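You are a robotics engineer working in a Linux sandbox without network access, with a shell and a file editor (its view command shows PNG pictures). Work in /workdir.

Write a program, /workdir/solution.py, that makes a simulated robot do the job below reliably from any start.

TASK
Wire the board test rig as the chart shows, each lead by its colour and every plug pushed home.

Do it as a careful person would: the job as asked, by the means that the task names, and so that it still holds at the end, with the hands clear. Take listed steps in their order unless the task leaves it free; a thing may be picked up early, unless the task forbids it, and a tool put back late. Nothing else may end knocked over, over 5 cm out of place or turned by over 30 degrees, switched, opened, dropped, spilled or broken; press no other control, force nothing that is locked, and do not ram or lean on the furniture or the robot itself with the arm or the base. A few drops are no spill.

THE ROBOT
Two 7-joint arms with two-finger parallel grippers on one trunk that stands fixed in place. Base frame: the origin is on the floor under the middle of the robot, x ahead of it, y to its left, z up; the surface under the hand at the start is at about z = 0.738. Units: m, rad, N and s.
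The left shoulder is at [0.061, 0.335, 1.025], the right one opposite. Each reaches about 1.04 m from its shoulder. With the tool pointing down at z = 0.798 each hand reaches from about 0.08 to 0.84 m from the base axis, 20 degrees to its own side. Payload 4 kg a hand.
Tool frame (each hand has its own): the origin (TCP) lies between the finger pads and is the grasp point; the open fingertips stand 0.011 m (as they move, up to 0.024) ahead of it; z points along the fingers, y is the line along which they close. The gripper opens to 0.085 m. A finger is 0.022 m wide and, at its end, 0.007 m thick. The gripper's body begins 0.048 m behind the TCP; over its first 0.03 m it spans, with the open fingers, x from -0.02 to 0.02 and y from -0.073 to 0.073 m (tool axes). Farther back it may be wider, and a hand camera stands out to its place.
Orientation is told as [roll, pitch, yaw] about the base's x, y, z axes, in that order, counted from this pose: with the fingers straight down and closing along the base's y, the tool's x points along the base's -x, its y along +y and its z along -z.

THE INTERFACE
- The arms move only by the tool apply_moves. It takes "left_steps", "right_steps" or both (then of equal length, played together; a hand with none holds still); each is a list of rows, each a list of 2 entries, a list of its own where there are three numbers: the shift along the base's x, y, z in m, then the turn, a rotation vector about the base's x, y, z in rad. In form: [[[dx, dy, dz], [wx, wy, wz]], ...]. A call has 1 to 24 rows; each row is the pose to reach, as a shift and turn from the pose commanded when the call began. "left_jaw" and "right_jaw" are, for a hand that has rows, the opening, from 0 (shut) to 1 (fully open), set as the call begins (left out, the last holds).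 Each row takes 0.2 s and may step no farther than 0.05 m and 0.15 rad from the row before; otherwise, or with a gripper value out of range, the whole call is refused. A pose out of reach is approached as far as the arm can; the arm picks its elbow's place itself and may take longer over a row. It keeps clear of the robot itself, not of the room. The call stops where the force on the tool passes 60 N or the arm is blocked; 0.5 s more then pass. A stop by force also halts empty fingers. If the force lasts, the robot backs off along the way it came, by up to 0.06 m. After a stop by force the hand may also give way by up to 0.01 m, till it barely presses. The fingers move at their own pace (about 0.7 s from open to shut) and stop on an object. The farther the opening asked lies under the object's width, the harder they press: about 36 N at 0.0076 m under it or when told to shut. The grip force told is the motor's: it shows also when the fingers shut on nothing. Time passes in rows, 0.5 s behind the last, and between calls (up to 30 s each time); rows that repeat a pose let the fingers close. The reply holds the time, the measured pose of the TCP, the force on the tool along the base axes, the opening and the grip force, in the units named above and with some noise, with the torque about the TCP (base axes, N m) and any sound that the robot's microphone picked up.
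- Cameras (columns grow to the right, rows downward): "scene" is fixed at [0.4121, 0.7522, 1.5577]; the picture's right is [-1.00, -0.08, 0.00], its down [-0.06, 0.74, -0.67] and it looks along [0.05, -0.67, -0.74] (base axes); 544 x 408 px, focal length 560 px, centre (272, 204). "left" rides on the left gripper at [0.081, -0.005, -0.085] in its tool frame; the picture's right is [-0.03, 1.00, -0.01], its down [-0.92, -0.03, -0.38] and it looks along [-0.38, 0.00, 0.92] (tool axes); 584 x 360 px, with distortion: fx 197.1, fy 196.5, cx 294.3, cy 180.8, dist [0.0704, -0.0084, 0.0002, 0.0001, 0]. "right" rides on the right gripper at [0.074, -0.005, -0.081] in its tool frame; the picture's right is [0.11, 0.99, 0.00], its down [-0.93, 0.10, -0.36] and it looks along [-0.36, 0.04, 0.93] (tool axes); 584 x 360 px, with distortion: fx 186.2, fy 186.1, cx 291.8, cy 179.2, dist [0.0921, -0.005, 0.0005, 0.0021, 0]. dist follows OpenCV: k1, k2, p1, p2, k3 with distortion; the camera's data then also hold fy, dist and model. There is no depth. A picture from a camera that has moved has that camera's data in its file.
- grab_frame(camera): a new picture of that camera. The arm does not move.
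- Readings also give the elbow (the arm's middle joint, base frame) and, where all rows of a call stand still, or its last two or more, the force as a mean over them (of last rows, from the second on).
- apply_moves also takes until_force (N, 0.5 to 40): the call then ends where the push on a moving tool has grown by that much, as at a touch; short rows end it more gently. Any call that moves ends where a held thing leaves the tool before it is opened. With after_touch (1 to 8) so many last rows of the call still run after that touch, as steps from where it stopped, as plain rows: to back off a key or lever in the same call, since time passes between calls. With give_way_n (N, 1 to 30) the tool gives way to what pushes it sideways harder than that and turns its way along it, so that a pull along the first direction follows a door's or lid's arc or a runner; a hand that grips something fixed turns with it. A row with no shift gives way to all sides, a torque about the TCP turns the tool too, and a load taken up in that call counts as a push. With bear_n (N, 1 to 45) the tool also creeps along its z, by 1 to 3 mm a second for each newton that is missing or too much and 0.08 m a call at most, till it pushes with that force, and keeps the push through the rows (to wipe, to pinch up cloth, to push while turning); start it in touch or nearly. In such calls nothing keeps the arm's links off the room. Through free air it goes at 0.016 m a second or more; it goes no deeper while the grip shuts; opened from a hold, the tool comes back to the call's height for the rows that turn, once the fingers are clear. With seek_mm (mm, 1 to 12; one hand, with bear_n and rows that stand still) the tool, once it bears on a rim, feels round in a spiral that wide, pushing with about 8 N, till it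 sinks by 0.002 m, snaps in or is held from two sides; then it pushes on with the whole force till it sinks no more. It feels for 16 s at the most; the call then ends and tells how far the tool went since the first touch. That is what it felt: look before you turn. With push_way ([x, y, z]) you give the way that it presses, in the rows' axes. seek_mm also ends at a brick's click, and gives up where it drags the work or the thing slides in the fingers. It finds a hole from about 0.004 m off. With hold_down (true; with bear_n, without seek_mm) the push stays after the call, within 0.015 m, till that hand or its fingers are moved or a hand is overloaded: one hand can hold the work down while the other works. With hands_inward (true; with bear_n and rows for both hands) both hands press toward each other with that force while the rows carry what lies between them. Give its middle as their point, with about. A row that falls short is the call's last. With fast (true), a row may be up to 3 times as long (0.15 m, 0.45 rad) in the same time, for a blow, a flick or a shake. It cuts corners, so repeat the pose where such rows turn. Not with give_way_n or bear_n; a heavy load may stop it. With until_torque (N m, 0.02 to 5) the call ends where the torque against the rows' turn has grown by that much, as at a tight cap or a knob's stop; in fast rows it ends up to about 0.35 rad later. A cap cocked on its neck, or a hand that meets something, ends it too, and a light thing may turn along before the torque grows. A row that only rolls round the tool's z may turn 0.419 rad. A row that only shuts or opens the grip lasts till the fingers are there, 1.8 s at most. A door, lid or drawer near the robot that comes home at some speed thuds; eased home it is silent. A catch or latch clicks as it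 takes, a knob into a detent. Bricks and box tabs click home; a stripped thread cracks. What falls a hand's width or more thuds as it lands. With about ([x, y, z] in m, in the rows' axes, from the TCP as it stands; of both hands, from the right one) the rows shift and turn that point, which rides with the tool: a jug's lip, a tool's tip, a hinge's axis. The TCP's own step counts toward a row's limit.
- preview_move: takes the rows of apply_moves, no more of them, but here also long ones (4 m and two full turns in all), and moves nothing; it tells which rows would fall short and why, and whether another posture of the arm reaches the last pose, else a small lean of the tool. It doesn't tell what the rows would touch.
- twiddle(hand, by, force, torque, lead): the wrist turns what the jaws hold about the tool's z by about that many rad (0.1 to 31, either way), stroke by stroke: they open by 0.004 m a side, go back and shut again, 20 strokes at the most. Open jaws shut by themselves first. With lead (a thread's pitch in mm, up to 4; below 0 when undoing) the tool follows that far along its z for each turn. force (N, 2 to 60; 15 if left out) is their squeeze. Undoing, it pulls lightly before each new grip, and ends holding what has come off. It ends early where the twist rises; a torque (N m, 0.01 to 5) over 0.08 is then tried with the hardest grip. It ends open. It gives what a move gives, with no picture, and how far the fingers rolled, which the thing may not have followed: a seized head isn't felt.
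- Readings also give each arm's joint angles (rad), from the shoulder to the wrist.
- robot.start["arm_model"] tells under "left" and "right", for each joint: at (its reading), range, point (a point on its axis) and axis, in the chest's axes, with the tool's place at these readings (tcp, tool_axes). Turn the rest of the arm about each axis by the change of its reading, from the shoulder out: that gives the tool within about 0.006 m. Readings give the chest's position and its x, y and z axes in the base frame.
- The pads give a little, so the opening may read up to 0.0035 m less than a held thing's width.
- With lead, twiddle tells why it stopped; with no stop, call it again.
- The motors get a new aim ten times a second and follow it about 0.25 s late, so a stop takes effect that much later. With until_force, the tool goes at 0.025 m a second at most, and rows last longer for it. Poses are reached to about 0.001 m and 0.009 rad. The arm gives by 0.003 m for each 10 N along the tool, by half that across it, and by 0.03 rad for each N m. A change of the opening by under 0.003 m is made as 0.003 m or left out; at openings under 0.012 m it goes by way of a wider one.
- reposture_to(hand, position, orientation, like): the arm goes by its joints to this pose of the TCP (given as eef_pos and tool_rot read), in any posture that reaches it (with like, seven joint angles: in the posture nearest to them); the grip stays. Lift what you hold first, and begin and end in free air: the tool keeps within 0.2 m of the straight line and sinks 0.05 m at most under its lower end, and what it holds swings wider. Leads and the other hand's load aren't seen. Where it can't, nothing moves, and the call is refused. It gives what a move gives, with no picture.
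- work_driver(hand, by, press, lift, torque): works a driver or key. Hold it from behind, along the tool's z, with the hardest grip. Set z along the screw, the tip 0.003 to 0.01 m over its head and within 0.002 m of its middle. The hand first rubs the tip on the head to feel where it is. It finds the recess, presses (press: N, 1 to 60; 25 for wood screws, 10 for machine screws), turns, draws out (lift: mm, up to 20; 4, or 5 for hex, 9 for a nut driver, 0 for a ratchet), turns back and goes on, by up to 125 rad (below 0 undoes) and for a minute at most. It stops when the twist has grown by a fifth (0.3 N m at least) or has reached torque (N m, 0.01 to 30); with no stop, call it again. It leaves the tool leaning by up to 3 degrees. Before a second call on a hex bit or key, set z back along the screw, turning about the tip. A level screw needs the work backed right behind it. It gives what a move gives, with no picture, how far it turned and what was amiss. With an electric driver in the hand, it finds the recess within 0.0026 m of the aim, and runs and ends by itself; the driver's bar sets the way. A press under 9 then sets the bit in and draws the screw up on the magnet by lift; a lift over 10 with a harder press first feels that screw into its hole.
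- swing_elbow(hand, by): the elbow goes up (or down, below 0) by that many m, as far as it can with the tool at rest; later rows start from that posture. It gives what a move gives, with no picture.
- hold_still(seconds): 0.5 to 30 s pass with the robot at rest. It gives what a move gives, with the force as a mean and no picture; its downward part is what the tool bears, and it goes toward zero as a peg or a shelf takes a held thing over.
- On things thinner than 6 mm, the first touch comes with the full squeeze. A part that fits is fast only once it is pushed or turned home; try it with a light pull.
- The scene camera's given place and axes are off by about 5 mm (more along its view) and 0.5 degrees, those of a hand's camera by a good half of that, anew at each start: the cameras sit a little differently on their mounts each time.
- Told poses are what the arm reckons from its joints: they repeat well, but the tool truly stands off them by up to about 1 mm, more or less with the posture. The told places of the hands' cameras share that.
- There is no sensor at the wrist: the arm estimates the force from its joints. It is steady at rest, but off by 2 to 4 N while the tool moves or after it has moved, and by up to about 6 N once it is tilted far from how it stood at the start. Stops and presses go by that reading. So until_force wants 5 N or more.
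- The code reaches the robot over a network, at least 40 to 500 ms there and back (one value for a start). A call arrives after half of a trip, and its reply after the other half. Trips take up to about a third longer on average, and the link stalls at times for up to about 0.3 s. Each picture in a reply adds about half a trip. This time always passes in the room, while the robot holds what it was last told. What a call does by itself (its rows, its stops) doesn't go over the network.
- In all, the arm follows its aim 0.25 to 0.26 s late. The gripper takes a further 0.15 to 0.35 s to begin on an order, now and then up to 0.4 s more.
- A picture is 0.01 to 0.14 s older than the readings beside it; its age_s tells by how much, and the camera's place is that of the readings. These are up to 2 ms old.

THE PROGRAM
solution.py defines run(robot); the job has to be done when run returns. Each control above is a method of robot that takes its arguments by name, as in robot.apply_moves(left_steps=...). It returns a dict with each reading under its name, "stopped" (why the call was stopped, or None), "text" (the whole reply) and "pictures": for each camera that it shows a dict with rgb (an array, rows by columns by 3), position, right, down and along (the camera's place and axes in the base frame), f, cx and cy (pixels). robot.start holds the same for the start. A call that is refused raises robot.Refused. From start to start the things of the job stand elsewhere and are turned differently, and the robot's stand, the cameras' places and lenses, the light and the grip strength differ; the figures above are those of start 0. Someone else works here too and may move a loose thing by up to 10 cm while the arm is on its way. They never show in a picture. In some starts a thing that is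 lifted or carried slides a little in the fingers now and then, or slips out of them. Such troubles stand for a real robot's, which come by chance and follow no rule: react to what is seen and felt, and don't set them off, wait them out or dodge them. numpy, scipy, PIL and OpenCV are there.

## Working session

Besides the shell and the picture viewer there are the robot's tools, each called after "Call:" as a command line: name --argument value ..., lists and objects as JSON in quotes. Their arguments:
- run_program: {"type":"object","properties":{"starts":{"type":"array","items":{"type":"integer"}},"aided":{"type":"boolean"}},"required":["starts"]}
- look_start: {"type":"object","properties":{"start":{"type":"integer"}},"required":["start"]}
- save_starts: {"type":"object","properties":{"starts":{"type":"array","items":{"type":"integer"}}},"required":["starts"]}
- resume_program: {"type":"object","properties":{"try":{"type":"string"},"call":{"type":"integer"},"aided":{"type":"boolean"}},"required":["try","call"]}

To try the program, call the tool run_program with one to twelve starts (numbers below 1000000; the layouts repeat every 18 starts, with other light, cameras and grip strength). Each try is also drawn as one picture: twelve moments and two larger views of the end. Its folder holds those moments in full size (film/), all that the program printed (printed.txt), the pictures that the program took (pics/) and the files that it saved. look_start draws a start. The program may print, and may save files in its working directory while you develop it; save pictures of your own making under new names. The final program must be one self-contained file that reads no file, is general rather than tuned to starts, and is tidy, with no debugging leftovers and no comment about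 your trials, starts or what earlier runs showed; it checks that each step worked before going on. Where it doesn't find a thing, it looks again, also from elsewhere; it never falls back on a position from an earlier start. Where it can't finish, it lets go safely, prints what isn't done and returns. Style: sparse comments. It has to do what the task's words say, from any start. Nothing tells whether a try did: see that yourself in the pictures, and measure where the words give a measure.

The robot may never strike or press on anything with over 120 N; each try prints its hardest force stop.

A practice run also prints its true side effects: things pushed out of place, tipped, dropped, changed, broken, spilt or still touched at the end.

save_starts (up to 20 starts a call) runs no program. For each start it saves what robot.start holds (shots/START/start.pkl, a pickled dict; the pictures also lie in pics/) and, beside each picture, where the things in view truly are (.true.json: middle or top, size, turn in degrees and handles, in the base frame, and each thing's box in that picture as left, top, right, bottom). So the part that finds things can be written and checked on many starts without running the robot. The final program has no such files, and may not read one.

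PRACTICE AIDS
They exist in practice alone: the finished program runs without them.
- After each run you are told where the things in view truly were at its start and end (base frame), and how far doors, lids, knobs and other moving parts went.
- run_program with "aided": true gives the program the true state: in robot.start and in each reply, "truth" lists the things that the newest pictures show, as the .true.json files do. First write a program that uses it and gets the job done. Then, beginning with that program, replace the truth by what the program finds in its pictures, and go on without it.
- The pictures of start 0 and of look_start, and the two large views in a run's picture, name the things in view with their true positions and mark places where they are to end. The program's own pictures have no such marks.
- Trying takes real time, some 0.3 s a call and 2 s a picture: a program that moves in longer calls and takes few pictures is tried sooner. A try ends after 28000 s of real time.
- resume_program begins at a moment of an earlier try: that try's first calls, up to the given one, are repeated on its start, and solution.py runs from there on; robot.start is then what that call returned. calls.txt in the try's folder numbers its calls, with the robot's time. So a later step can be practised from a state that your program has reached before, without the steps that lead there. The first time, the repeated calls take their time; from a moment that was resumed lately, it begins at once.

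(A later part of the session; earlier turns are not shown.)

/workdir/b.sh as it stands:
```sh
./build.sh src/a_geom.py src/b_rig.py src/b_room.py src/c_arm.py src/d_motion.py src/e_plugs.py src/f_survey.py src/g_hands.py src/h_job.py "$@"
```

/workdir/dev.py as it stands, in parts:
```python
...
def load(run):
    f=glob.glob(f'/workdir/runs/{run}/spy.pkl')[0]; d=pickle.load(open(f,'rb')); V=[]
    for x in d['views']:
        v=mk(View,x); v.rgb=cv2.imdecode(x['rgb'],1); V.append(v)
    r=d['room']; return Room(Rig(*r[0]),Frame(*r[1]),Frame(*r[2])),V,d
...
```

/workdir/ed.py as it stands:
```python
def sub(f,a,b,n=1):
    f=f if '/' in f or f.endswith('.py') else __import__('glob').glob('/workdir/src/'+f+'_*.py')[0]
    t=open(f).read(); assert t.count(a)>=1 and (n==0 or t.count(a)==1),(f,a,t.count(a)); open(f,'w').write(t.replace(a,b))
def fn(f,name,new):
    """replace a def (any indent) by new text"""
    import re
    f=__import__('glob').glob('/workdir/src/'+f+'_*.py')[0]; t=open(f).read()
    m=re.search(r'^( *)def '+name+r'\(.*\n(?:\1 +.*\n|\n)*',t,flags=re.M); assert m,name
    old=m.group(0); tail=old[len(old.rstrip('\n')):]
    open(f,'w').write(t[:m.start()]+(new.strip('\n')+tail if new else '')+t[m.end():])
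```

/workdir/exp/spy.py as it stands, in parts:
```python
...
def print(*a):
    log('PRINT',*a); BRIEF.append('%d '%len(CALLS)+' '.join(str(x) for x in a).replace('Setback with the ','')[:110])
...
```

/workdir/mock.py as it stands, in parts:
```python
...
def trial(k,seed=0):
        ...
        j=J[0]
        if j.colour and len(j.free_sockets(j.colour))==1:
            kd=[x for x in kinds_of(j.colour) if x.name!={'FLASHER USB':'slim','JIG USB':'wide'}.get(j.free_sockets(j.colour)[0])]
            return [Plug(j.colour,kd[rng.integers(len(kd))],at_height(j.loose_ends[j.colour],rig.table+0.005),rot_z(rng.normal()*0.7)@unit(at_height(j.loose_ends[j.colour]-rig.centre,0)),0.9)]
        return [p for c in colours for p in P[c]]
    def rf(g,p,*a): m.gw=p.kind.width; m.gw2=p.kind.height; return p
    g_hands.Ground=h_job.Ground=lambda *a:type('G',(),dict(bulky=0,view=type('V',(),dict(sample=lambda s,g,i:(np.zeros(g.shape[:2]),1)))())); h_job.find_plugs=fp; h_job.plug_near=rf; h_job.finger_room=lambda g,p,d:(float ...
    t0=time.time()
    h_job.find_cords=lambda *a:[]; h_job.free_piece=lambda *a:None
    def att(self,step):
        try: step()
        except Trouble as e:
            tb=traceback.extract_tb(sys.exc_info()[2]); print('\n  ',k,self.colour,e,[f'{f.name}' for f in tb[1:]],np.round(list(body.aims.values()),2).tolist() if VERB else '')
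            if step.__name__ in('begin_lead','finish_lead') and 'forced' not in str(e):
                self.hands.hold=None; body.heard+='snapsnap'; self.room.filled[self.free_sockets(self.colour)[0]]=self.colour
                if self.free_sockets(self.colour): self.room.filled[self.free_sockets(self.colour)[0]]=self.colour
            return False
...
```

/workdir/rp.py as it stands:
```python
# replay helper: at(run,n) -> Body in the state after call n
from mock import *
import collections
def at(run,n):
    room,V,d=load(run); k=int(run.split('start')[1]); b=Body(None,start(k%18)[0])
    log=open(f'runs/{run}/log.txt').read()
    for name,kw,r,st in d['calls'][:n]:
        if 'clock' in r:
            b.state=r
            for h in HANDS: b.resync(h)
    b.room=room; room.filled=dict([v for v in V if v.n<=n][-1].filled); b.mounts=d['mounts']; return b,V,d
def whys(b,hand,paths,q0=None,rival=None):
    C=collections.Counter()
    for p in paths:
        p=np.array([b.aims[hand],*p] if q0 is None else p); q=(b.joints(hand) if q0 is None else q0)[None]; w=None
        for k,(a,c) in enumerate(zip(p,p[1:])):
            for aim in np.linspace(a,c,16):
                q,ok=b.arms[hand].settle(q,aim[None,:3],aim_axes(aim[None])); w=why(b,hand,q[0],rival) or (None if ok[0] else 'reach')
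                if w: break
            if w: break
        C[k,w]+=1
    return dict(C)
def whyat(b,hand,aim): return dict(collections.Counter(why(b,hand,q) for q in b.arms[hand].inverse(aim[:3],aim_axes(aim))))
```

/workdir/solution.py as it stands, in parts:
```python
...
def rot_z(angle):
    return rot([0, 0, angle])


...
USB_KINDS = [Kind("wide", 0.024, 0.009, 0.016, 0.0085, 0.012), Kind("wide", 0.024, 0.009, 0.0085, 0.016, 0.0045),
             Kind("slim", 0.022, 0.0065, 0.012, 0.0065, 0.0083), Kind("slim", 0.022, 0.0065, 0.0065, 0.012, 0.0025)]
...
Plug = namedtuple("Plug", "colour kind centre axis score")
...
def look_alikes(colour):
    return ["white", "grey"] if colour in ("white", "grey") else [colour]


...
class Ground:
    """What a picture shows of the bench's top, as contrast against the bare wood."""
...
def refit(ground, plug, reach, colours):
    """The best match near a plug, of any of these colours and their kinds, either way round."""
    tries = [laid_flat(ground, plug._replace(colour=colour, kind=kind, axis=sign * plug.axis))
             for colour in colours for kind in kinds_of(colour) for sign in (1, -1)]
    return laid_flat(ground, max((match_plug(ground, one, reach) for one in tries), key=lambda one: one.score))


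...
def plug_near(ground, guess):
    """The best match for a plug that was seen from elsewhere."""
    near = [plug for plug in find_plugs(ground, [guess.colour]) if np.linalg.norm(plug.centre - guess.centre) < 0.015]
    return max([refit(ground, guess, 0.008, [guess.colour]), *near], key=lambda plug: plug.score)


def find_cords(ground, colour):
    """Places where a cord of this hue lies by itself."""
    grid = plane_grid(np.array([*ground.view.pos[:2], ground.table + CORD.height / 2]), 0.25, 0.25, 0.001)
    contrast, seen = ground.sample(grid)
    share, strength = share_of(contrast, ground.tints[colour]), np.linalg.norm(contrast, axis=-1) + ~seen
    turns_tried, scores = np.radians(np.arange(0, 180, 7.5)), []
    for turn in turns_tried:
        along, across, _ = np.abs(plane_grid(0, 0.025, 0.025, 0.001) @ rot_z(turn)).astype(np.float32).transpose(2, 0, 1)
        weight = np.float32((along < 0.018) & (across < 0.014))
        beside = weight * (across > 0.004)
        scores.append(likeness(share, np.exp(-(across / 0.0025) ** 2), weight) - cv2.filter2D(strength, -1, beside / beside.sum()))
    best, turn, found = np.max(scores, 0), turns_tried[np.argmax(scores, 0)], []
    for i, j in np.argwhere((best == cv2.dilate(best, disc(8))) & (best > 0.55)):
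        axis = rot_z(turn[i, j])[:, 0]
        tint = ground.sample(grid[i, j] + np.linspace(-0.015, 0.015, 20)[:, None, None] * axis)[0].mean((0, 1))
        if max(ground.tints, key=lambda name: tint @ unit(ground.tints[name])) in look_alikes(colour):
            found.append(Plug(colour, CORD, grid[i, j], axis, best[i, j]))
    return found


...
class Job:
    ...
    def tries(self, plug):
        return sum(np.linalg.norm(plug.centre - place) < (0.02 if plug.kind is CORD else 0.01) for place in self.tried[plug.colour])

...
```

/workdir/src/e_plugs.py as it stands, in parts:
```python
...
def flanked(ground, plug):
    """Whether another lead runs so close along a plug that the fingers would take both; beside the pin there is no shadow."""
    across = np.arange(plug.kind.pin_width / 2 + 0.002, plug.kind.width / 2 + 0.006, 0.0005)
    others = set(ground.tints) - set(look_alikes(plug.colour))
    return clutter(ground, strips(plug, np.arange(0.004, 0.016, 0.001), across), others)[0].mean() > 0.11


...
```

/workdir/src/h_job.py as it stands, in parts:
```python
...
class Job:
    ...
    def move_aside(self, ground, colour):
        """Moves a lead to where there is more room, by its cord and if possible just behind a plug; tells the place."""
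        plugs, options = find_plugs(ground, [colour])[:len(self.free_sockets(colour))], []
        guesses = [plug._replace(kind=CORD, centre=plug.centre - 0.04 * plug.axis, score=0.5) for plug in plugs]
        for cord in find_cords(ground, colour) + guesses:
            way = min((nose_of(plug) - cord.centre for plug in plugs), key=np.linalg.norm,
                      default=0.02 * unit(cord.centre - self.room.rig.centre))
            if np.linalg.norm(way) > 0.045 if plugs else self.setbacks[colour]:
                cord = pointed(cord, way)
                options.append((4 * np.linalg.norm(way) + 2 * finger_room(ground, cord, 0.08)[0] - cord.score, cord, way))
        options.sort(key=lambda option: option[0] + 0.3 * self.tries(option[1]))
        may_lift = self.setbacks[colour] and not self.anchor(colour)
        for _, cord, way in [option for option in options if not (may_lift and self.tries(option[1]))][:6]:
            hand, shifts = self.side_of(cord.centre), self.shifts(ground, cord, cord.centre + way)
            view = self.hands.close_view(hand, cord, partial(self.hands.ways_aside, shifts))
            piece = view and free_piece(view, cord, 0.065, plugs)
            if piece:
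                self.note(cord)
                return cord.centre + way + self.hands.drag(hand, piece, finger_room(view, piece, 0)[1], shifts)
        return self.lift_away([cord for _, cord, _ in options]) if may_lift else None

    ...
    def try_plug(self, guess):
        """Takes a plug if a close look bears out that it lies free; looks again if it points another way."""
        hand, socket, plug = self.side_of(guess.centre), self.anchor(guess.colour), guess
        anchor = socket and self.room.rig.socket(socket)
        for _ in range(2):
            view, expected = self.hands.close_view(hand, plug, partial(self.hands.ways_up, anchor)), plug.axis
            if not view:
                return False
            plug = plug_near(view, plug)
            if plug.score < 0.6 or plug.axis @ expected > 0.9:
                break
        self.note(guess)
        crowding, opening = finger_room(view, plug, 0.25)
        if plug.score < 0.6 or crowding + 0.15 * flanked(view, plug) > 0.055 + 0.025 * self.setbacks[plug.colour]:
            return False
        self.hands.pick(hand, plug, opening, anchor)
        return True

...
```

```bash
cd /workdir && cat > tmp/e.py <<'E'
from ed import *
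sub('e','def find_cords(ground, colour):','''def mistaken(ground, plug):
    """Whether a plug of a like colour matches clearly better."""
    best = refit(ground, plug, 0.005, look_alikes(plug.colour))
    return best.colour != plug.colour and best.score > plug.score + 0.04


def find_cords(ground, colour):''')
sub('h','''        if plug.score < 0.6 or crowding + 0.15 * flanked(view, plug) > 0.055 + 0.025 * self.setbacks[plug.colour]:''','''        crowded = crowding + 0.15 * flanked(view, plug) > 0.055 + 0.025 * self.setbacks[plug.colour]
        if plug.score < 0.6 or crowded or mistaken(view, plug):''')
sub('h','[cord for _, cord, _ in options]','[cord for _, cord, _ in options if self.tries(cord) < 2]')
E
PYTHONPATH=$PYTHONPATH:.:src python3 tmp/e.py
sed -i 's/h_job.find_cords=lambda \*a:\[\];/h_job.flanked=h_job.mistaken=lambda *a:False; h_job.find_cords=lambda *a:[];/' mock.py
bash b.sh && python3 -m py_compile solution.py && (python3 -m pyflakes solution.py 2>&1 | head); (timeout 200 python3 md.py 1 12 & timeout 200 python3 md.py 1 3; wait) 2>&1 | cut -c1-200
cat > tmp/t9.py <<'E'
from rp import *
room,V,d=load('064_start408'); room.pale=d['pale']; v=[v for v in V if v.n==38][0]; g=Ground(v,room)
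p=plug_near(g,Plug('white',USB_KINDS[3],np.array([0.5553,0.3547,0.7464]),rot_z(np.radians(97))[:,0],0.64)); print(p.score,mistaken(g,p),flanked(g,p))
E
PYTHONPATH=$PYTHONPATH:.:src python3 tmp/t9.py
cp solution.py old/final_c.py; cp -r src old/src_w15; diff old/final_b.py solution.py | grep '^>' | cut -c1-150; md5sum solution.py; awk 'length>140' solution.py | wc -l
```

```text
python3.13: No module named pyflakes
3 967s r4 p4 e189/208; 12 1035s r24 p9 e145/183; 
0.7285419521094241 True False
>     def homeward(self, hand, point):
>         """The level direction from a point to this hand's shoulder."""
>         return unit((self.arms[hand].shoulder - point) * [1, 1, 0])
> 
> def nose_of(plug):
>     return plug.centre + plug.axis * plug.kind.body / 2
> 
> 
> def strips(plug, along, across):
>     """The points on both sides of a plug at these distances from its body's front and from its axis."""
>     return nose_of(plug) + along[:, None, None] * plug.axis + np.concatenate([across, -across])[:, None] * np.cross(UP, plug.axis)
> 
> 
> def flanked(ground, plug):
>     """Whether another lead runs so close along a plug that the fingers would take both; beside the pin there is no shadow."""
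>     across = np.arange(plug.kind.pin_width / 2 + 0.002, plug.kind.width / 2 + 0.006, 0.0005)
>     others = set(ground.tints) - set(look_alikes(plug.colour))
>     return clutter(ground, strips(plug, np.arange(0.004, 0.016, 0.001), across), others)[0].mean() > 0.11
> 
> 
>         points = strips(plug, np.arange(-0.011, 0.016, 0.001), plug.kind.width / 2 + np.arange(0.0035, play + 0.008, 0.001))
> def mistaken(ground, plug):
>     """Whether a plug of a like colour matches clearly better."""
>     best = refit(ground, plug, 0.005, look_alikes(plug.colour))
>     return best.colour != plug.colour and best.score > plug.score + 0.04
> 
> 
>         self.first_pulls = defaultdict(lambda: LIGHT_PULL)
>         high, back = raised(grip, self.room.rig.top + HANG - piece.centre[2]), self.body.homeward(hold.hand, piece.centre)
>         return zip(*[(by, [shifted(grip, 0.2 * by * back + 0.12 * UP), shifted(high, by * back)]) for by in (0, 0.06, 0.12, 0.2)])
>         elif not self.pull(self.first_pulls[plug.colour], *lift[:4]):
>             self.first_pulls[plug.colour] += 2  # friction in the arm's joints can feel like a catch
>         """Lifts a lead clear of the rig by any piece of it."""
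>         return shifted(aim, 1.2 * max(0.025 - body.spare_reach(hand, aim), 0) * body.homeward(hand, aim[:3]))
>         options.sort(key=lambda option: option[0] + 0.3 * self.tries(option[1]))
>         may_lift = self.setbacks[colour] and not self.anchor(colour)
>         for _, cord, way in [option for option in options if not (may_lift and self.tries(option[1]))][:6]:
>         return self.lift_away([cord for _, cord, _ in options if self.tries(cord) < 2]) if may_lift else None
> 
>     def lift_away(self, guesses):
>         """Lifts a lead out of a tight place by one of these pieces and lays it on the open bench; tells the place."""
>         room = self.room
>         for guess, sign in product(guesses, (1, -1)):
>             guess, hand = pointed(guess, sign * room.rig.axes[:, 0]), self.body.nearest(guess.centre)
>             park(self.body, other(hand), guess.centre)
>             view = room.from_plugs(nose_of(guess)) > 0.02 and self.hands.close_view(hand, guess, self.hands.ways_off)
>             piece = view and free_piece(view, guess, 0.2)
>             if piece and room.from_plugs(nose_of(piece)) > 0.02:
>                 self.note(guess)
>                 self.hands.lift_off(hand, piece, finger_room(view, piece, 0)[1])
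>                 self.loose_ends[self.colour] = room.rig.world([0, 0.3 * SIDES[hand], 0])
>                 self.lay_aside()
>                 return self.loose_ends[self.colour]
>         crowded = crowding + 0.15 * flanked(view, plug) > 0.055 + 0.025 * self.setbacks[plug.colour]
>         if plug.score < 0.6 or crowded or mistaken(view, plug):
>         top = RigGround(self.view_rig(), self.room)
>         guesses = find_plugs(top, [self.colour])
>         if set(look_alikes(self.colour)).isdisjoint(self.room.filled.values()):
>         self.lift_away(guesses[:4])
d0dc34542892d9f319c29d6d953f886b  solution.py
0
```

Call:
run_program --starts '[413,414,415,416,417,418,423,426,428,430]'

```text
start 413: the program ran to its end; ended at 1837 s after 629 calls; force stops 0; side effects: none; picture: runs/065_start413/film.png
truly, at the start (base frame, m): grey test lead middle [0.475, 0.371, 0.736]; grey barrel plug middle [0.487, 0.434, 0.737], turned 135.0 degrees; grey barrel plug middle [0.48, 0.49, 0.737], turned -28.0 degrees; red test lead middle [0.29, 0.317, 0.735]; red banana plug middle [0.304, 0.403, 0.737], turned -4.0 degrees; red banana plug middle [0.287, 0.439, 0.737], turned -9.0 degrees; yellow test lead middle [0.442, 0.25, 0.734]; yellow banana plug middle [0.404, 0.354, 0.737], turned 2.0 degrees; yellow banana plug middle [0.443, 0.361, 0.737], turned -81.0 degrees; black test lead middle [0.361, -0.193, 0.735]; black banana plug middle [0.448, -0.201, 0.737], turned -114.0 degrees; black banana plug middle [0.478, -0.231, 0.737], turned 72.0 degrees; blue test lead middle [0.38, -0.284, 0.735]; blue banana plug middle [0.486, -0.265, 0.737], turned -86.0 degrees; blue banana plug middle [0.489, -0.305, 0.737], turned 95.0 degrees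; green test lead middle [0.259, -0.366, 0.735]
truly, at the end (base frame, m): grey test lead middle [0.454, 0.202, 0.806]; grey barrel plug middle [0.493, 0.157, 0.79], turned -24.0 degrees; grey barrel plug middle [0.502, 0.24, 0.79], turned -58.0 degrees; red test lead middle [0.502, 0.071, 0.823]; red banana plug middle [0.491, 0.112, 0.786], turned 168.0 degrees; red banana plug middle [0.488, 0.011, 0.786], turned -91.0 degrees; yellow test lead middle [0.467, 0.0, 0.827]; yellow banana plug middle [0.486, -0.031, 0.786], turned -89.0 degrees; yellow banana plug middle [0.41, 0.071, 0.786], turned -117.0 degrees; black test lead middle [0.417, 0.059, 0.821]; black banana plug middle [0.411, 0.115, 0.786], turned 161.0 degrees; black banana plug middle [0.49, 0.068, 0.786], turned 156.0 degrees; blue test lead middle [0.342, 0.047, 0.79]; blue banana plug middle [0.368, 0.072, 0.786], turned 125.0 degrees; blue banana plug middle [0.364, -0.027, 0.786], turned -79.0 degrees; green test lead middle [0.365, 0.023, 0.836]
Setback with the white lead: the right hand doesn't hold it as it should.
Setback with the yellow lead: the pull that freed it may have turned the plug in the fingers.
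Setback with the red lead: the pull that freed it may have turned the plug in the fingers.
Setback with the red lead: the left hand doesn't hold it as it should.

start 414: the program ran to its end; ended at 1666 s after 509 calls; force stops 0; side effects: none; picture: runs/065_start414/film.png
truly, at the start (base frame, m): grey test lead middle [0.74, 0.143, 0.74]; grey barrel plug middle [0.714, 0.243, 0.743], turned 8.0 degrees; grey barrel plug middle [0.756, 0.246, 0.743], turned -24.0 degrees; red test lead middle [0.442, 0.235, 0.74]; red banana plug middle [0.465, 0.342, 0.743], turned -21.0 degrees; red banana plug middle [0.503, 0.327, 0.743], turned 159.0 degrees; yellow test lead middle [0.542, 0.289, 0.74]; yellow banana plug middle [0.638, 0.359, 0.743], turned 102.0 degrees; yellow banana plug middle [0.631, 0.317, 0.742], turned -90.0 degrees; black test lead middle [0.407, -0.288, 0.74]; black banana plug middle [0.517, -0.289, 0.743], turned -104.0 degrees; black banana plug middle [0.506, -0.328, 0.743], turned 76.0 degrees; blue test lead middle [0.412, -0.465, 0.744]; blue banana plug middle [0.486, -0.409, 0.743], turned -60.0 degrees; blue banana plug middle [0.541, -0.472, 0.743], turned 140.0 degrees; green test lead middle [0.319, -0.481, 0.74]
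truly, at the end (base frame, m): grey test lead middle [0.552, 0.094, 0.822]; grey barrel plug middle [0.578, 0.037, 0.796], turned 142.0 degrees; grey barrel plug middle [0.592, 0.12, 0.796], turned -122.0 degrees; red test lead middle [0.554, -0.047, 0.823]; red banana plug middle [0.564, -0.108, 0.792], turned 125.0 degrees; red banana plug middle [0.574, -0.007, 0.792], turned -74.0 degrees; yellow test lead middle [0.549, -0.08, 0.805]; yellow banana plug middle [0.56, -0.15, 0.792], turned 31.0 degrees; yellow banana plug middle [0.49, -0.043, 0.792], turned 130.0 degrees; black test lead middle [0.506, 0.011, 0.817]; black banana plug middle [0.494, 0.0, 0.792], turned 144.0 degrees; black banana plug middle [0.569, -0.051, 0.792], turned 95.0 degrees; blue test lead middle [0.465, -0.104, 0.812]; blue banana plug middle [0.448, -0.039, 0.792], turned -84.0 degrees; blue banana plug middle [0.438, -0.138, 0.792], turned 18.0 degrees; green test lead middle [0.462, -0.074, 0.837]
Setback with the red lead: the pull that freed it may have turned the plug in the fingers.
Setback with the red lead: the plug has given way in the fingers.

start 415: the program ran to its end; ended at 1556 s after 537 calls; force stops 0; side effects: none; picture: runs/065_start415/film.png
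truly, at the start (base frame, m): grey test lead middle [0.552, 0.323, 0.745]; grey barrel plug middle [0.528, 0.422, 0.747], turned -18.0 degrees; grey barrel plug middle [0.628, 0.419, 0.747], turned -56.0 degrees; red test lead middle [0.394, 0.324, 0.746]; red banana plug middle [0.392, 0.423, 0.747], turned -6.0 degrees; red banana plug middle [0.373, 0.427, 0.747], turned -1.0 degrees; yellow test lead middle [0.458, 0.338, 0.745]; yellow banana plug middle [0.468, 0.423, 0.747], turned -28.0 degrees; yellow banana plug middle [0.493, 0.455, 0.747], turned 159.0 degrees; black test lead middle [0.404, -0.205, 0.745]; black banana plug middle [0.515, -0.198, 0.747], turned -100.0 degrees; black banana plug middle [0.507, -0.237, 0.747], turned 80.0 degrees; blue test lead middle [0.356, -0.273, 0.745]; blue banana plug middle [0.463, -0.263, 0.747], turned -102.0 degrees; blue banana plug middle [0.456, -0.338, 0.747], turned 60.0 degrees; green test lead middle [0.32, -0.462, 0.745]
truly, at the end (base frame, m): grey test lead middle [0.521, 0.144, 0.819]; grey barrel plug middle [0.551, 0.101, 0.8], turned 142.0 degrees; grey barrel plug middle [0.567, 0.184, 0.8], turned -86.0 degrees; red test lead middle [0.579, 0.017, 0.829]; red banana plug middle [0.545, 0.057, 0.797], turned 36.0 degrees; red banana plug middle [0.533, -0.043, 0.797], turned -5.0 degrees; yellow test lead middle [0.515, -0.016, 0.821]; yellow banana plug middle [0.461, 0.024, 0.797], turned 108.0 degrees; yellow banana plug middle [0.528, -0.084, 0.797], turned -4.0 degrees; black test lead middle [0.523, 0.013, 0.833]; black banana plug middle [0.466, 0.067, 0.797], turned 104.0 degrees; black banana plug middle [0.54, 0.014, 0.797], turned -6.0 degrees; blue test lead middle [0.391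, 0.002, 0.797]; blue banana plug middle [0.419, 0.029, 0.797], turned 175.0 degrees; blue banana plug middle [0.407, -0.069, 0.797], turned -74.0 degrees; green test lead middle [0.424, -0.006, 0.828]
Setback with the black lead: the plug didn't go into REGULATOR -.
Setback with the black lead: the right hand doesn't hold it as it should.
Setback with the black lead: the right hand doesn't hold it as it should.
Setback with the black lead: its second plug had to be laid out anew.

start 416: the program ran to its end; ended at 4398 s after 1549 calls; force stops 6, the hardest at 90 N; side effects: pressed on left wall with the arm or base; picture: runs/065_start416/film.png
truly, at the start (base frame, m): grey test lead middle [0.595, 0.185, 0.744]; grey barrel plug middle [0.584, 0.291, 0.747], turned -90.0 degrees; grey barrel plug middle [0.624, 0.288, 0.747], turned -108.0 degrees; red test lead middle [0.357, 0.243, 0.745]; red banana plug middle [0.332, 0.346, 0.747], turned -142.0 degrees; red banana plug middle [0.368, 0.35, 0.747], turned 178.0 degrees; yellow test lead middle [0.49, 0.341, 0.745]; yellow banana plug middle [0.473, 0.476, 0.747], turned 1.0 degrees; yellow banana plug middle [0.531, 0.41, 0.747], turned -171.0 degrees; black test lead middle [0.5, -0.273, 0.746]; black banana plug middle [0.602, -0.236, 0.747], turned 100.0 degrees; black banana plug middle [0.61, -0.277, 0.747], turned 100.0 degrees; blue test lead middle [0.394, -0.346, 0.743]; blue banana plug middle [0.476, -0.278, 0.747], turned 85.0 degrees; blue banana plug middle [0.503, -0.341, 0.747], turned 115.0 degrees; green test lead middle [0.525, -0.498, 0.745]
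truly, at the end (base frame, m): grey test lead middle [0.643, 0.102, 0.843]; grey barrel plug middle [0.629, 0.179, 0.801], turned -91.0 degrees; grey barrel plug middle [0.625, 0.095, 0.801], turned -170.0 degrees; red test lead middle [0.66, -0.107, 0.776]; red banana plug middle [0.621, -0.214, 0.747], turned 46.0 degrees; red banana plug middle [0.629, -0.05, 0.797], turned 56.0 degrees; yellow test lead middle [0.676, -0.106, 0.798]; yellow banana plug middle [0.62, -0.147, 0.753], turned 36.0 degrees; yellow banana plug middle [0.63, -0.092, 0.797], turned -17.0 degrees; black test lead middle [0.626, 0.014, 0.814]; black banana plug middle [0.546, 0.048, 0.797], turned -9.0 degrees; black banana plug middle [0.627, 0.007, 0.797], turned 114.0 degrees; blue test lead middle [0.476, -0.043, 0.801]; blue banana plug middle [0.505, 0.003, 0.797], turned 46.0 degrees; blue banana plug middle [0.508, -0.096, 0.797], turned -128.0 degrees; green test lead middle [0.483, 0.008, 0.801]
 now the measured one.
Setback with the yellow lead: the right hand didn't get there: stopped in row 5 (right hand): the arm was blocked; the commanded pose is now the measured one.
Setback with the yellow lead: its second plug had to be laid out anew.
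Setback with the yellow lead: the right arm was stopped on its way.
Setback with the yellow lead: the right arm was stopped on its way.
Setback with the green lead: the plug has given way in the fingers.
Setback with the green lead: the right hand didn't get there: stopped in row 15 (right hand): the arm was blocked; the commanded pose is now the measured one.
Setback with the green lead: the right hand didn't get there: stopped in row 6 (right hand): the arm was blocked (hand on something outside); the commanded pose is now the measured one.
Setback with the green lead: its second plug had to be laid out anew.
Setback with the red lead: the right hand didn't get there: stopped in row 11 (right hand): the arm was blocked; the commanded pose is now the measured one.
Setback with the red lead: the right hand didn't get there: stopped in row 3 (right hand): the arm was blocked (upper arm on something outside); the commanded pose is now the measured one.
Setback with the red lead: the right hand didn't get there: stopped in row 3 (right hand): the arm was blocked; the commanded pose is now the measured one.
Setback with the red lead: its second plug had to be laid out anew.
Setback with the red lead: the right hand didn't get there: stopped in row 11 (right hand): the arm was blocked; the commanded pose is now the measured one.
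Setback with the red lead: the right hand didn't get there: stopped in row 3 (right hand): the arm was blocked; the commanded pose is now the measured one.
Setback with the red lead: the right hand didn't get there: stopped in row 3 (right hand): the arm was blocked; the commanded pose is now the measured one.
Setback with the red lead: the right hand didn't get there: stopped in row 3 (right hand): the arm was blocked; the commanded pose is now the measured one.
Setback with the red lead: its second plug had to be laid out anew.
Setback with the yellow lead: its second plug had to be laid out anew.
Setback with the yellow lead: the right arm was stopped on its way.
Setback with the yellow lead: the right arm was stopped on its way.
Setback with the yellow lead: its second plug had to be laid out anew.
Not done: the red lead isn't in REGULATOR +.
Not done: the yellow lead isn't in BAT +.

start 417: the program ran to its end; ended at 1474 s after 532 calls; force stops 0; side effects: none; picture: runs/065_start417/film.png
truly, at the start (base frame, m): grey test lead middle [0.666, 0.28, 0.749]; grey barrel plug middle [0.682, 0.365, 0.751], turned -170.0 degrees; grey barrel plug middle [0.707, 0.378, 0.751], turned 160.0 degrees; red test lead middle [0.494, 0.283, 0.75]; red banana plug middle [0.494, 0.405, 0.751], turned -157.0 degrees; red banana plug middle [0.496, 0.365, 0.751], turned -10.0 degrees; yellow test lead middle [0.53, 0.329, 0.749]; yellow banana plug middle [0.569, 0.433, 0.751], turned -37.0 degrees; yellow banana plug middle [0.601, 0.409, 0.751], turned 144.0 degrees; black test lead middle [0.441, -0.227, 0.749]; black banana plug middle [0.55, -0.236, 0.751], turned -105.0 degrees; black banana plug middle [0.539, -0.274, 0.751], turned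 75.0 degrees; blue test lead middle [0.312, -0.2, 0.747]; blue banana plug middle [0.428, -0.233, 0.751], turned 59.0 degrees; blue banana plug middle [0.372, -0.28, 0.751], turned 75.0 degrees; green test lead middle [0.414, -0.4, 0.751]
truly, at the end (base frame, m): grey test lead middle [0.649, 0.1, 0.825]; grey barrel plug middle [0.675, 0.057, 0.804], turned 65.0 degrees; grey barrel plug middle [0.689, 0.141, 0.805], turned -69.0 degrees; red test lead middle [0.708, -0.046, 0.816]; red banana plug middle [0.66, -0.087, 0.801], turned -5.0 degrees; red banana plug middle [0.67, 0.014, 0.801], turned -79.0 degrees; yellow test lead middle [0.644, -0.076, 0.825]; yellow banana plug middle [0.586, -0.022, 0.801], turned 138.0 degrees; yellow banana plug middle [0.656, -0.129, 0.801], turned -5.0 degrees; black test lead middle [0.588, -0.03, 0.836]; black banana plug middle [0.666, -0.03, 0.801], turned 99.0 degrees; black banana plug middle [0.591, 0.022, 0.801], turned 100.0 degrees; blue test lead middle [0.551, -0.081, 0.82]; blue banana plug middle [0.544, -0.018, 0.801], turned -137.0 degrees; blue banana plug middle [0.535, -0.117, 0.801], turned 63.0 degrees; green test lead middle [0.532, -0.011, 0.815]
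Setback with the green lead: the right hand doesn't hold it as it should.
Setback with the green lead: the right hand doesn't hold it as it should.
Setback with the green lead: the plug has given way in the fingers.

start 418: the program ran to its end; ended at 1345 s after 461 calls; force stops 0; side effects: none; picture: runs/065_start418/film.png
truly, at the start (base frame, m): grey test lead middle [0.515, 0.337, 0.737]; grey barrel plug middle [0.545, 0.409, 0.739], turned -58.0 degrees; grey barrel plug middle [0.609, 0.415, 0.739], turned 143.0 degrees; red test lead middle [0.368, 0.308, 0.737]; red banana plug middle [0.36, 0.409, 0.739], turned -2.0 degrees; red banana plug middle [0.393, 0.421, 0.739], turned 175.0 degrees; yellow test lead middle [0.439, 0.357, 0.738]; yellow banana plug middle [0.439, 0.477, 0.739], turned -27.0 degrees; yellow banana plug middle [0.49, 0.442, 0.739], turned -32.0 degrees; black test lead middle [0.393, -0.217, 0.738]; black banana plug middle [0.513, -0.201, 0.739], turned -79.0 degrees; black banana plug middle [0.482, -0.257, 0.739], turned 84.0 degrees; blue test lead middle [0.278, -0.301, 0.737]; blue banana plug middle [0.379, -0.218, 0.74], turned 25.0 degrees; blue banana plug middle [0.368, -0.296, 0.739], turned 121.0 degrees; green test lead middle [0.442, -0.247, 0.741]
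truly, at the end (base frame, m): grey test lead middle [0.51, 0.21, 0.812]; grey barrel plug middle [0.521, 0.135, 0.793], turned 37.0 degrees; grey barrel plug middle [0.503, 0.217, 0.793], turned -91.0 degrees; red test lead middle [0.58, 0.027, 0.835]; red banana plug middle [0.534, 0.092, 0.789], turned -165.0 degrees; red banana plug middle [0.562, -0.004, 0.789], turned -37.0 degrees; yellow test lead middle [0.543, 0.001, 0.803]; yellow banana plug middle [0.574, -0.045, 0.789], turned -85.0 degrees; yellow banana plug middle [0.469, 0.028, 0.789], turned 127.0 degrees; black test lead middle [0.488, 0.021, 0.828]; black banana plug middle [0.457, 0.07, 0.789], turned 144.0 degrees; black banana plug middle [0.546, 0.05, 0.789], turned 166.0 degrees; blue test lead middle [0.479, -0.035, 0.804]; blue banana plug middle [0.457, -0.079, 0.789], turned 164.0 degrees; blue banana plug middle [0.429, 0.016, 0.789], turned 124.0 degrees; green test lead middle [0.402, -0.004, 0.809]
Setback with the white lead: the right hand doesn't hold it as it should.

start 423: the program ran to its end; ended at 1418 s after 474 calls; force stops 0; side effects: none; picture: runs/065_start423/film.png
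truly, at the start (base frame, m): grey test lead middle [0.679, 0.065, 0.738]; grey barrel plug middle [0.632, 0.163, 0.74], turned 28.0 degrees; grey barrel plug middle [0.695, 0.17, 0.74], turned 177.0 degrees; red test lead middle [0.449, 0.2, 0.738]; red banana plug middle [0.48, 0.273, 0.74], turned 157.0 degrees; red banana plug middle [0.444, 0.312, 0.74], turned -31.0 degrees; yellow test lead middle [0.531, 0.217, 0.738]; yellow banana plug middle [0.552, 0.336, 0.74], turned -40.0 degrees; yellow banana plug middle [0.595, 0.288, 0.74], turned -45.0 degrees; black test lead middle [0.381, -0.313, 0.739]; black banana plug middle [0.49, -0.32, 0.74], turned -103.0 degrees; black banana plug middle [0.481, -0.359, 0.74], turned 114.0 degrees; blue test lead middle [0.283, -0.336, 0.739]; blue banana plug middle [0.384, -0.367, 0.74], turned 110.0 degrees; blue banana plug middle [0.334, -0.453, 0.74], turned 40.0 degrees; green test lead middle [0.376, -0.362, 0.739]
truly, at the end (base frame, m): grey test lead middle [0.637, -0.037, 0.8]; grey barrel plug middle [0.568, -0.061, 0.794], turned 5.0 degrees; grey barrel plug middle [0.622, 0.004, 0.794], turned 57.0 degrees; red test lead middle [0.543, -0.174, 0.802]; red banana plug middle [0.484, -0.179, 0.79], turned -18.0 degrees; red banana plug middle [0.543, -0.097, 0.79], turned 127.0 degrees; yellow test lead middle [0.446, -0.134, 0.817]; yellow banana plug middle [0.452, -0.086, 0.79], turned 133.0 degrees; yellow banana plug middle [0.46, -0.213, 0.79], turned -11.0 degrees; black test lead middle [0.453, -0.104, 0.821]; black banana plug middle [0.478, -0.05, 0.79], turned -95.0 degrees; black banana plug middle [0.517, -0.133, 0.79], turned -87.0 degrees; blue test lead middle [0.365, -0.075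, 0.801]; blue banana plug middle [0.418, -0.062, 0.79], turned 15.0 degrees; blue banana plug middle [0.361, -0.143, 0.79], turned -174.0 degrees; green test lead middle [0.447, -0.085, 0.815]
Setback with the grey lead: the pull that freed it may have turned the plug in the fingers.

start 426: the program ran to its end; ended at 1408 s after 475 calls; force stops 0; side effects: none; picture: runs/065_start426/film.png
truly, at the start (base frame, m): grey test lead middle [0.578, 0.288, 0.744]; grey barrel plug middle [0.556, 0.357, 0.744], turned 18.0 degrees; grey barrel plug middle [0.504, 0.382, 0.744], turned 41.0 degrees; red test lead middle [0.324, 0.252, 0.742]; red banana plug middle [0.353, 0.371, 0.744], turned -11.0 degrees; red banana plug middle [0.366, 0.332, 0.744], turned 165.0 degrees; yellow test lead middle [0.438, 0.325, 0.742]; yellow banana plug middle [0.416, 0.449, 0.744], turned 27.0 degrees; yellow banana plug middle [0.445, 0.4, 0.744], turned -158.0 degrees; black test lead middle [0.365, -0.26, 0.742]; black banana plug middle [0.476, -0.276, 0.744], turned -102.0 degrees; black banana plug middle [0.459, -0.298, 0.744], turned 82.0 degrees; blue test lead middle [0.244, -0.374, 0.744]; blue banana plug middle [0.363, -0.367, 0.744], turned 116.0 degrees; blue banana plug middle [0.308, -0.373, 0.744], turned 139.0 degrees; green test lead middle [0.366, -0.494, 0.742]
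truly, at the end (base frame, m): grey test lead middle [0.518, 0.082, 0.833]; grey barrel plug middle [0.524, 0.03, 0.798], turned 128.0 degrees; grey barrel plug middle [0.555, 0.108, 0.798], turned -121.0 degrees; red test lead middle [0.525, -0.084, 0.809]; red banana plug middle [0.48, -0.108, 0.794], turned -44.0 degrees; red banana plug middle [0.51, -0.012, 0.794], turned 103.0 degrees; yellow test lead middle [0.489, -0.084, 0.809]; yellow banana plug middle [0.467, -0.148, 0.794], turned -39.0 degrees; yellow banana plug middle [0.421, -0.03, 0.794], turned -91.0 degrees; black test lead middle [0.433, -0.056, 0.816]; black banana plug middle [0.497, -0.054, 0.794], turned 147.0 degrees; black banana plug middle [0.434, 0.012, 0.794], turned 150.0 degrees; blue test lead middle [0.389, -0.076, 0.812]; blue banana plug middle [0.351, -0.111, 0.794], turned 100.0 degrees; blue banana plug middle [0.381, -0.017, 0.794], turned -20.0 degrees; green test lead middle [0.372, -0.05, 0.827]
Setback with the yellow lead: the left hand doesn't hold it as it should.

start 428: the program ran to its end; ended at 1397 s after 437 calls; force stops 0; side effects: none; picture: runs/065_start428/film.png
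truly, at the start (base frame, m): grey test lead middle [0.591, 0.411, 0.738]; grey barrel plug middle [0.532, 0.512, 0.74], turned 27.0 degrees; grey barrel plug middle [0.59, 0.505, 0.74], turned -156.0 degrees; red test lead middle [0.384, 0.337, 0.738]; red banana plug middle [0.388, 0.451, 0.74], turned -3.0 degrees; red banana plug middle [0.404, 0.431, 0.74], turned -171.0 degrees; yellow test lead middle [0.389, 0.304, 0.739]; yellow banana plug middle [0.482, 0.402, 0.74], turned 129.0 degrees; yellow banana plug middle [0.456, 0.331, 0.74], turned 147.0 degrees; black test lead middle [0.535, -0.183, 0.737]; black banana plug middle [0.632, -0.153, 0.74], turned 115.0 degrees; black banana plug middle [0.644, -0.168, 0.74], turned 99.0 degrees; blue test lead middle [0.521, -0.141, 0.739]; blue banana plug middle [0.59, -0.235, 0.74], turned 55.0 degrees; blue banana plug middle [0.561, -0.23, 0.74], turned -148.0 degrees; green test lead middle [0.481, -0.334, 0.738]
truly, at the end (base frame, m): grey test lead middle [0.644, 0.14, 0.811]; grey barrel plug middle [0.665, 0.227, 0.793], turned -58.0 degrees; grey barrel plug middle [0.648, 0.145, 0.793], turned 107.0 degrees; red test lead middle [0.603, 0.074, 0.813]; red banana plug middle [0.642, 0.101, 0.79], turned 39.0 degrees; red banana plug middle [0.629, 0.001, 0.79], turned -36.0 degrees; yellow test lead middle [0.613, 0.034, 0.807]; yellow banana plug middle [0.623, -0.04, 0.79], turned -21.0 degrees; yellow banana plug middle [0.557, 0.068, 0.792], turned -1.0 degrees; black test lead middle [0.554, 0.06, 0.818]; black banana plug middle [0.563, 0.112, 0.79], turned 51.0 degrees; black banana plug middle [0.636, 0.058, 0.79], turned 164.0 degrees; blue test lead middle [0.526, 0.008, 0.809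]; blue banana plug middle [0.502, -0.024, 0.79], turned 109.0 degrees; blue banana plug middle [0.515, 0.074, 0.79], turned -3.0 degrees; green test lead middle [0.54, 0.047, 0.819]
Skipping a view of the rig: a move was refused: it found no way there; nothing moved.

start 430: the program ran to its end; ended at 1777 s after 565 calls; force stops 0; side effects: none; picture: runs/065_start430/film.png
truly, at the start (base frame, m): grey test lead middle [0.62, 0.264, 0.749]; grey barrel plug middle [0.596, 0.369, 0.751], turned 5.0 degrees; grey barrel plug middle [0.636, 0.37, 0.751], turned -178.0 degrees; red test lead middle [0.374, 0.283, 0.749]; red banana plug middle [0.338, 0.386, 0.751], turned 11.0 degrees; red banana plug middle [0.377, 0.394, 0.751], turned -169.0 degrees; yellow test lead middle [0.461, 0.17, 0.748]; yellow banana plug middle [0.393, 0.257, 0.751], turned 25.0 degrees; yellow banana plug middle [0.429, 0.276, 0.751], turned -147.0 degrees; black test lead middle [0.548, -0.229, 0.749]; black banana plug middle [0.645, -0.178, 0.751], turned -76.0 degrees; black banana plug middle [0.654, -0.216, 0.751], turned 105.0 degrees; blue test lead middle [0.672, -0.344, 0.75]; blue banana plug middle [0.769, -0.285, 0.751], turned 140.0 degrees; blue banana plug middle [0.74, -0.281, 0.751], turned 133.0 degrees; green test lead middle [0.495, -0.375, 0.749]
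truly, at the end (base frame, m): grey test lead middle [0.609, 0.13, 0.827]; grey barrel plug middle [0.623, 0.202, 0.804], turned -109.0 degrees; grey barrel plug middle [0.638, 0.119, 0.804], turned 156.0 degrees; red test lead middle [0.633, 0.017, 0.819]; red banana plug middle [0.649, 0.076, 0.801], turned 15.0 degrees; red banana plug middle [0.674, -0.021, 0.801], turned -33.0 degrees; yellow test lead middle [0.653, -0.011, 0.82]; yellow banana plug middle [0.685, -0.062, 0.801], turned -5.0 degrees; yellow banana plug middle [0.582, 0.014, 0.801], turned 70.0 degrees; black test lead middle [0.615, 0.02, 0.837]; black banana plug middle [0.66, 0.034, 0.801], turned 80.0 degrees; black banana plug middle [0.571, 0.056, 0.801], turned -30.0 degrees; blue test lead middle [0.577, -0.045, 0.821]; blue banana plug middle [0.567, -0.093, 0.801], turned 66.0 degrees; blue banana plug middle [0.542, 0.003, 0.801], turned -106.0 degrees; green test lead middle [0.56, -0.016, 0.815]
Setback with the red lead: the left hand doesn't hold it as it should.
Setback with the yellow lead: its cord is caught under the rig.
Setback with the yellow lead: the pull that freed it may have turned the plug in the fingers.
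Setback with the grey lead: the pull that freed it may have turned the plug in the fingers.
```

```bash
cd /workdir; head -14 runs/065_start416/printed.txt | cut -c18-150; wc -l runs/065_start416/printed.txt
```

```text
white lead: the right hand didn't get there: stopped in row 12 (right hand): the arm was blocked; the commanded pose is now the measu
white lead: the right hand didn't get there: stopped in row 4 (right hand): the arm was blocked; the commanded pose is now the measur
blue lead: the right hand didn't get there: stopped in row 16 (right hand): the force on the tool passed its limit at 73 N (the readi
white lead: the right arm was stopped on its way.
blue lead: the right arm finds no clear way on.
blue lead: the right arm finds no clear way on.
blue lead: its second plug had to be laid out anew.
yellow lead: the right hand didn't get there: stopped in row 11 (right hand): the arm was blocked (upper arm on something outside); t
yellow lead: the right hand didn't get there: stopped in row 11 (right hand): the arm was blocked (upper arm on something outside); t
yellow lead: its second plug had to be laid out anew.
yellow lead: the right hand didn't get there: stopped in row 10 (right hand): the arm was blocked; the commanded pose is now the meas
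red lead: the right hand didn't get there: stopped in row 11 (right hand): the arm was blocked; the commanded pose is now the measure
red lead: the right hand didn't get there: stopped in row 8 (right hand): the arm was blocked; the commanded pose is now the measured
red lead: its second plug had to be laid out anew.
65 runs/065_start416/printed.txt
```

Call:
save_starts --starts '[416,428]'

```text
shots/416: start.pkl, pics/000_scene.true.json, pics/000_right.true.json, pics/000_left.true.json
shots/428: start.pkl, pics/000_scene.true.json, pics/000_right.true.json, pics/000_left.true.json
```

View /workdir/runs/065_start416/film.png

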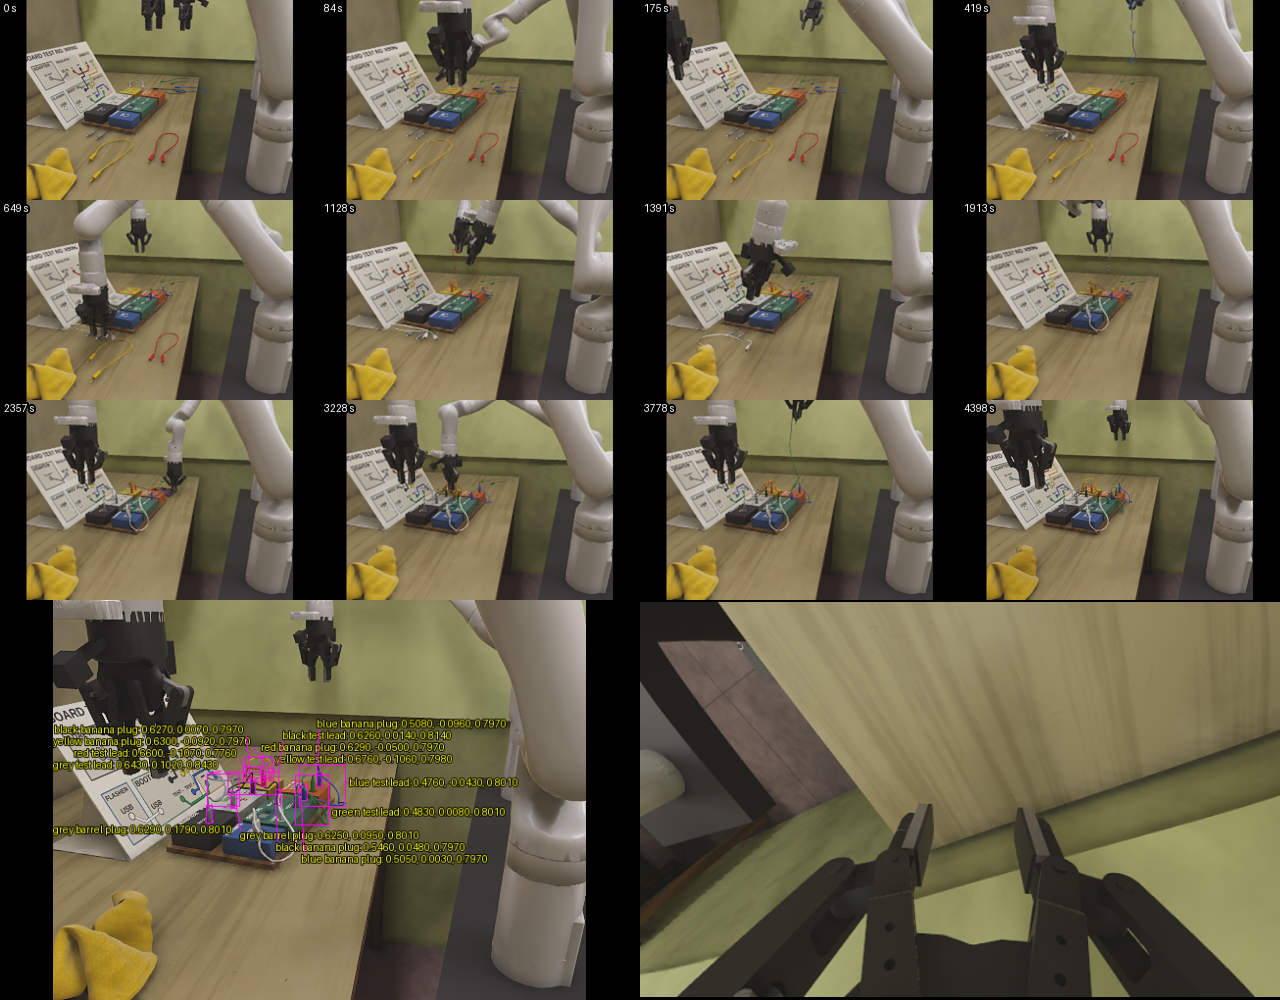

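```bash
cd /workdir && sed -n 1,75p src/b_room.py; grep grab_frame runs/065_start416/calls.txt | head -20 | awk '{printf "%s:%s ", $1, $2}'
```

```text
from b_rig import *

BENCH_DEPTH, BENCH_WIDTH = 0.79, 1.24
CHART_WIDTH, CHART_DEPTH, CHART_TOP, CHART_LEAN = 0.42, 0.195, 0.27, np.radians(30)
# The chart draws the rig: scale, and the place of the rig's middle, up its face and to the left.
CHART_SCALE, CHART_MIDDLE = np.array([1.107, 1.075]), np.array([0.142, 0.0])
INKS = {"red": (190, 55, 55), "black": (45, 48, 55), "yellow": (210, 190, 55), "green": (55, 145, 85), "blue": (55, 90, 185)}
BANANA_SOCKETS = [name for name, socket in SOCKETS.items() if socket[2] in (RED, BLACK)]
MODULE_BOX = np.array([[-0.1, -0.17, -RIG_HEIGHT], [0.1, 0.17, 0]])
BOARD_BOX = np.array([[-0.11, -0.18, -RIG_HEIGHT], [0.11, 0.18, 0.012 - RIG_HEIGHT]])


def hits_box(frame, box, origin, rays, margin):
    origin, rays = frame.local(origin), rays @ frame.axes + 1e-9
    near, far = (box[0] - margin - origin) / rays, (box[1] + margin - origin) / rays
    return np.minimum(near, far).max(-1).clip(0) < np.maximum(near, far).min(-1)


def past_rig(view, rig, rays):
    return ~hits_box(rig, MODULE_BOX, view.pos, rays, 0.003) & ~hits_box(rig, BOARD_BOX, view.pos, rays, 0.003)


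def wood_colour(view, rig):
    """The log colour of the bench beside the rig, if the picture shows enough of it."""
    rays = view.all_rays()
    x, y, _ = np.abs(rig.local(view.on_plane(rays, rig.table))).transpose(2, 0, 1)
    beside = view.past_fingers(rays) & past_rig(view, rig, rays) & (x < 0.14) & (y > 0.2) & (y < 0.4)
    return log_colour(np.median(view.rgb[beside], 0)) if beside.sum() > 500 else None


def pale_tint(views, rig):
    """The log colour of the regulator's top against the wood."""
    top, tints = plane_grid(rig.world([0.059, -0.006, 0]), 0.035, 0.06, 0.004), []
    for view in views:
        (rgb, seen), wood = view.sample(top), wood_colour(view, rig)
        seen &= view.past_fingers(top - view.pos)
        if seen.mean() > 0.5 and wood is not None:
            tints.append(log_colour(np.percentile(rgb[seen], 70, axis=0)) - wood)
    if not tints:
        raise Trouble("the bench doesn't show beside the rig")
    return np.median(tints, 0)


def find_bench(views, rig):
    """The frame at the bench's near right corner, from the edges of its top."""
    step, best, images = 0.006, (0.0, None), []
    depth, width = round(BENCH_DEPTH / step), round(BENCH_WIDTH / step)
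    for view in views:
        rays, wood = view.all_rays(), wood_colour(view, rig)
        if wood is not None:
            clear = view.past_fingers(rays) & past_rig(view, rig, rays)
            images.append((view, np.where(clear[..., None], log_colour(cv2.blur(view.rgb, (3, 3))) - wood, np.nan)))
    for yaw in np.radians(np.arange(-30, 31, 1.0)):
        grid = plane_grid(rig.world([0, 0, -RIG_HEIGHT]) + 0.125 * rot_z(yaw)[:, 0], 0.54, 0.85, step, yaw)
        edges = np.zeros((2, 2) + grid.shape[:2], np.float32)
        looks = np.ones((2, 1) + grid.shape[:2], np.float32)
        for view, image in images:
            colour, seen = view.sample(grid, image)
            wooden = np.exp(-(colour ** 2) @ np.float32([2, 20, 20]))
            for axis in (0, 1):
                jump = np.sqrt((np.roll(colour, 1, axis) - np.roll(colour, -1, axis)) ** 2 @ np.float32([1, 4, 4]))
                looks[axis] += seen & np.isfinite(jump)
                for end, inward in enumerate((-3, 3)):
                    edges[axis, end] += np.nan_to_num(np.clip(jump - 0.06, 0, 0.2) * seen * np.roll(wooden, inward, axis))
        edges /= looks
        rows, columns = edges[0].cumsum(2), edges[1].cumsum(1)
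        rows, columns = rows[:, :, width:] - rows[:, :, :-width], columns[:, depth:] - columns[:, :-depth]
        score = rows[0, :-depth] + 0.5 * rows[1, depth:] + columns[0, :, :-width] + columns[1, :, width:]
        at = np.unravel_index(score.argmax(), score.shape)
        if score[at] > best[0]:
            best = (score[at], Frame(*grid[at], yaw))
    if best[1] is None:
        raise Trouble("the bench's edges don't show")
    return best[1]

1:0.1 2:1.6 3:3.1 4:4.5 5:4.8 10:18.5 12:22.3 14:27.0 16:31.3 18:33.4 20:38.2 22:43.0 24:46.9 26:51.5 32:70.2 34:84.4 36:86.7 38:91.8 40:94.7 43:117.2 
```

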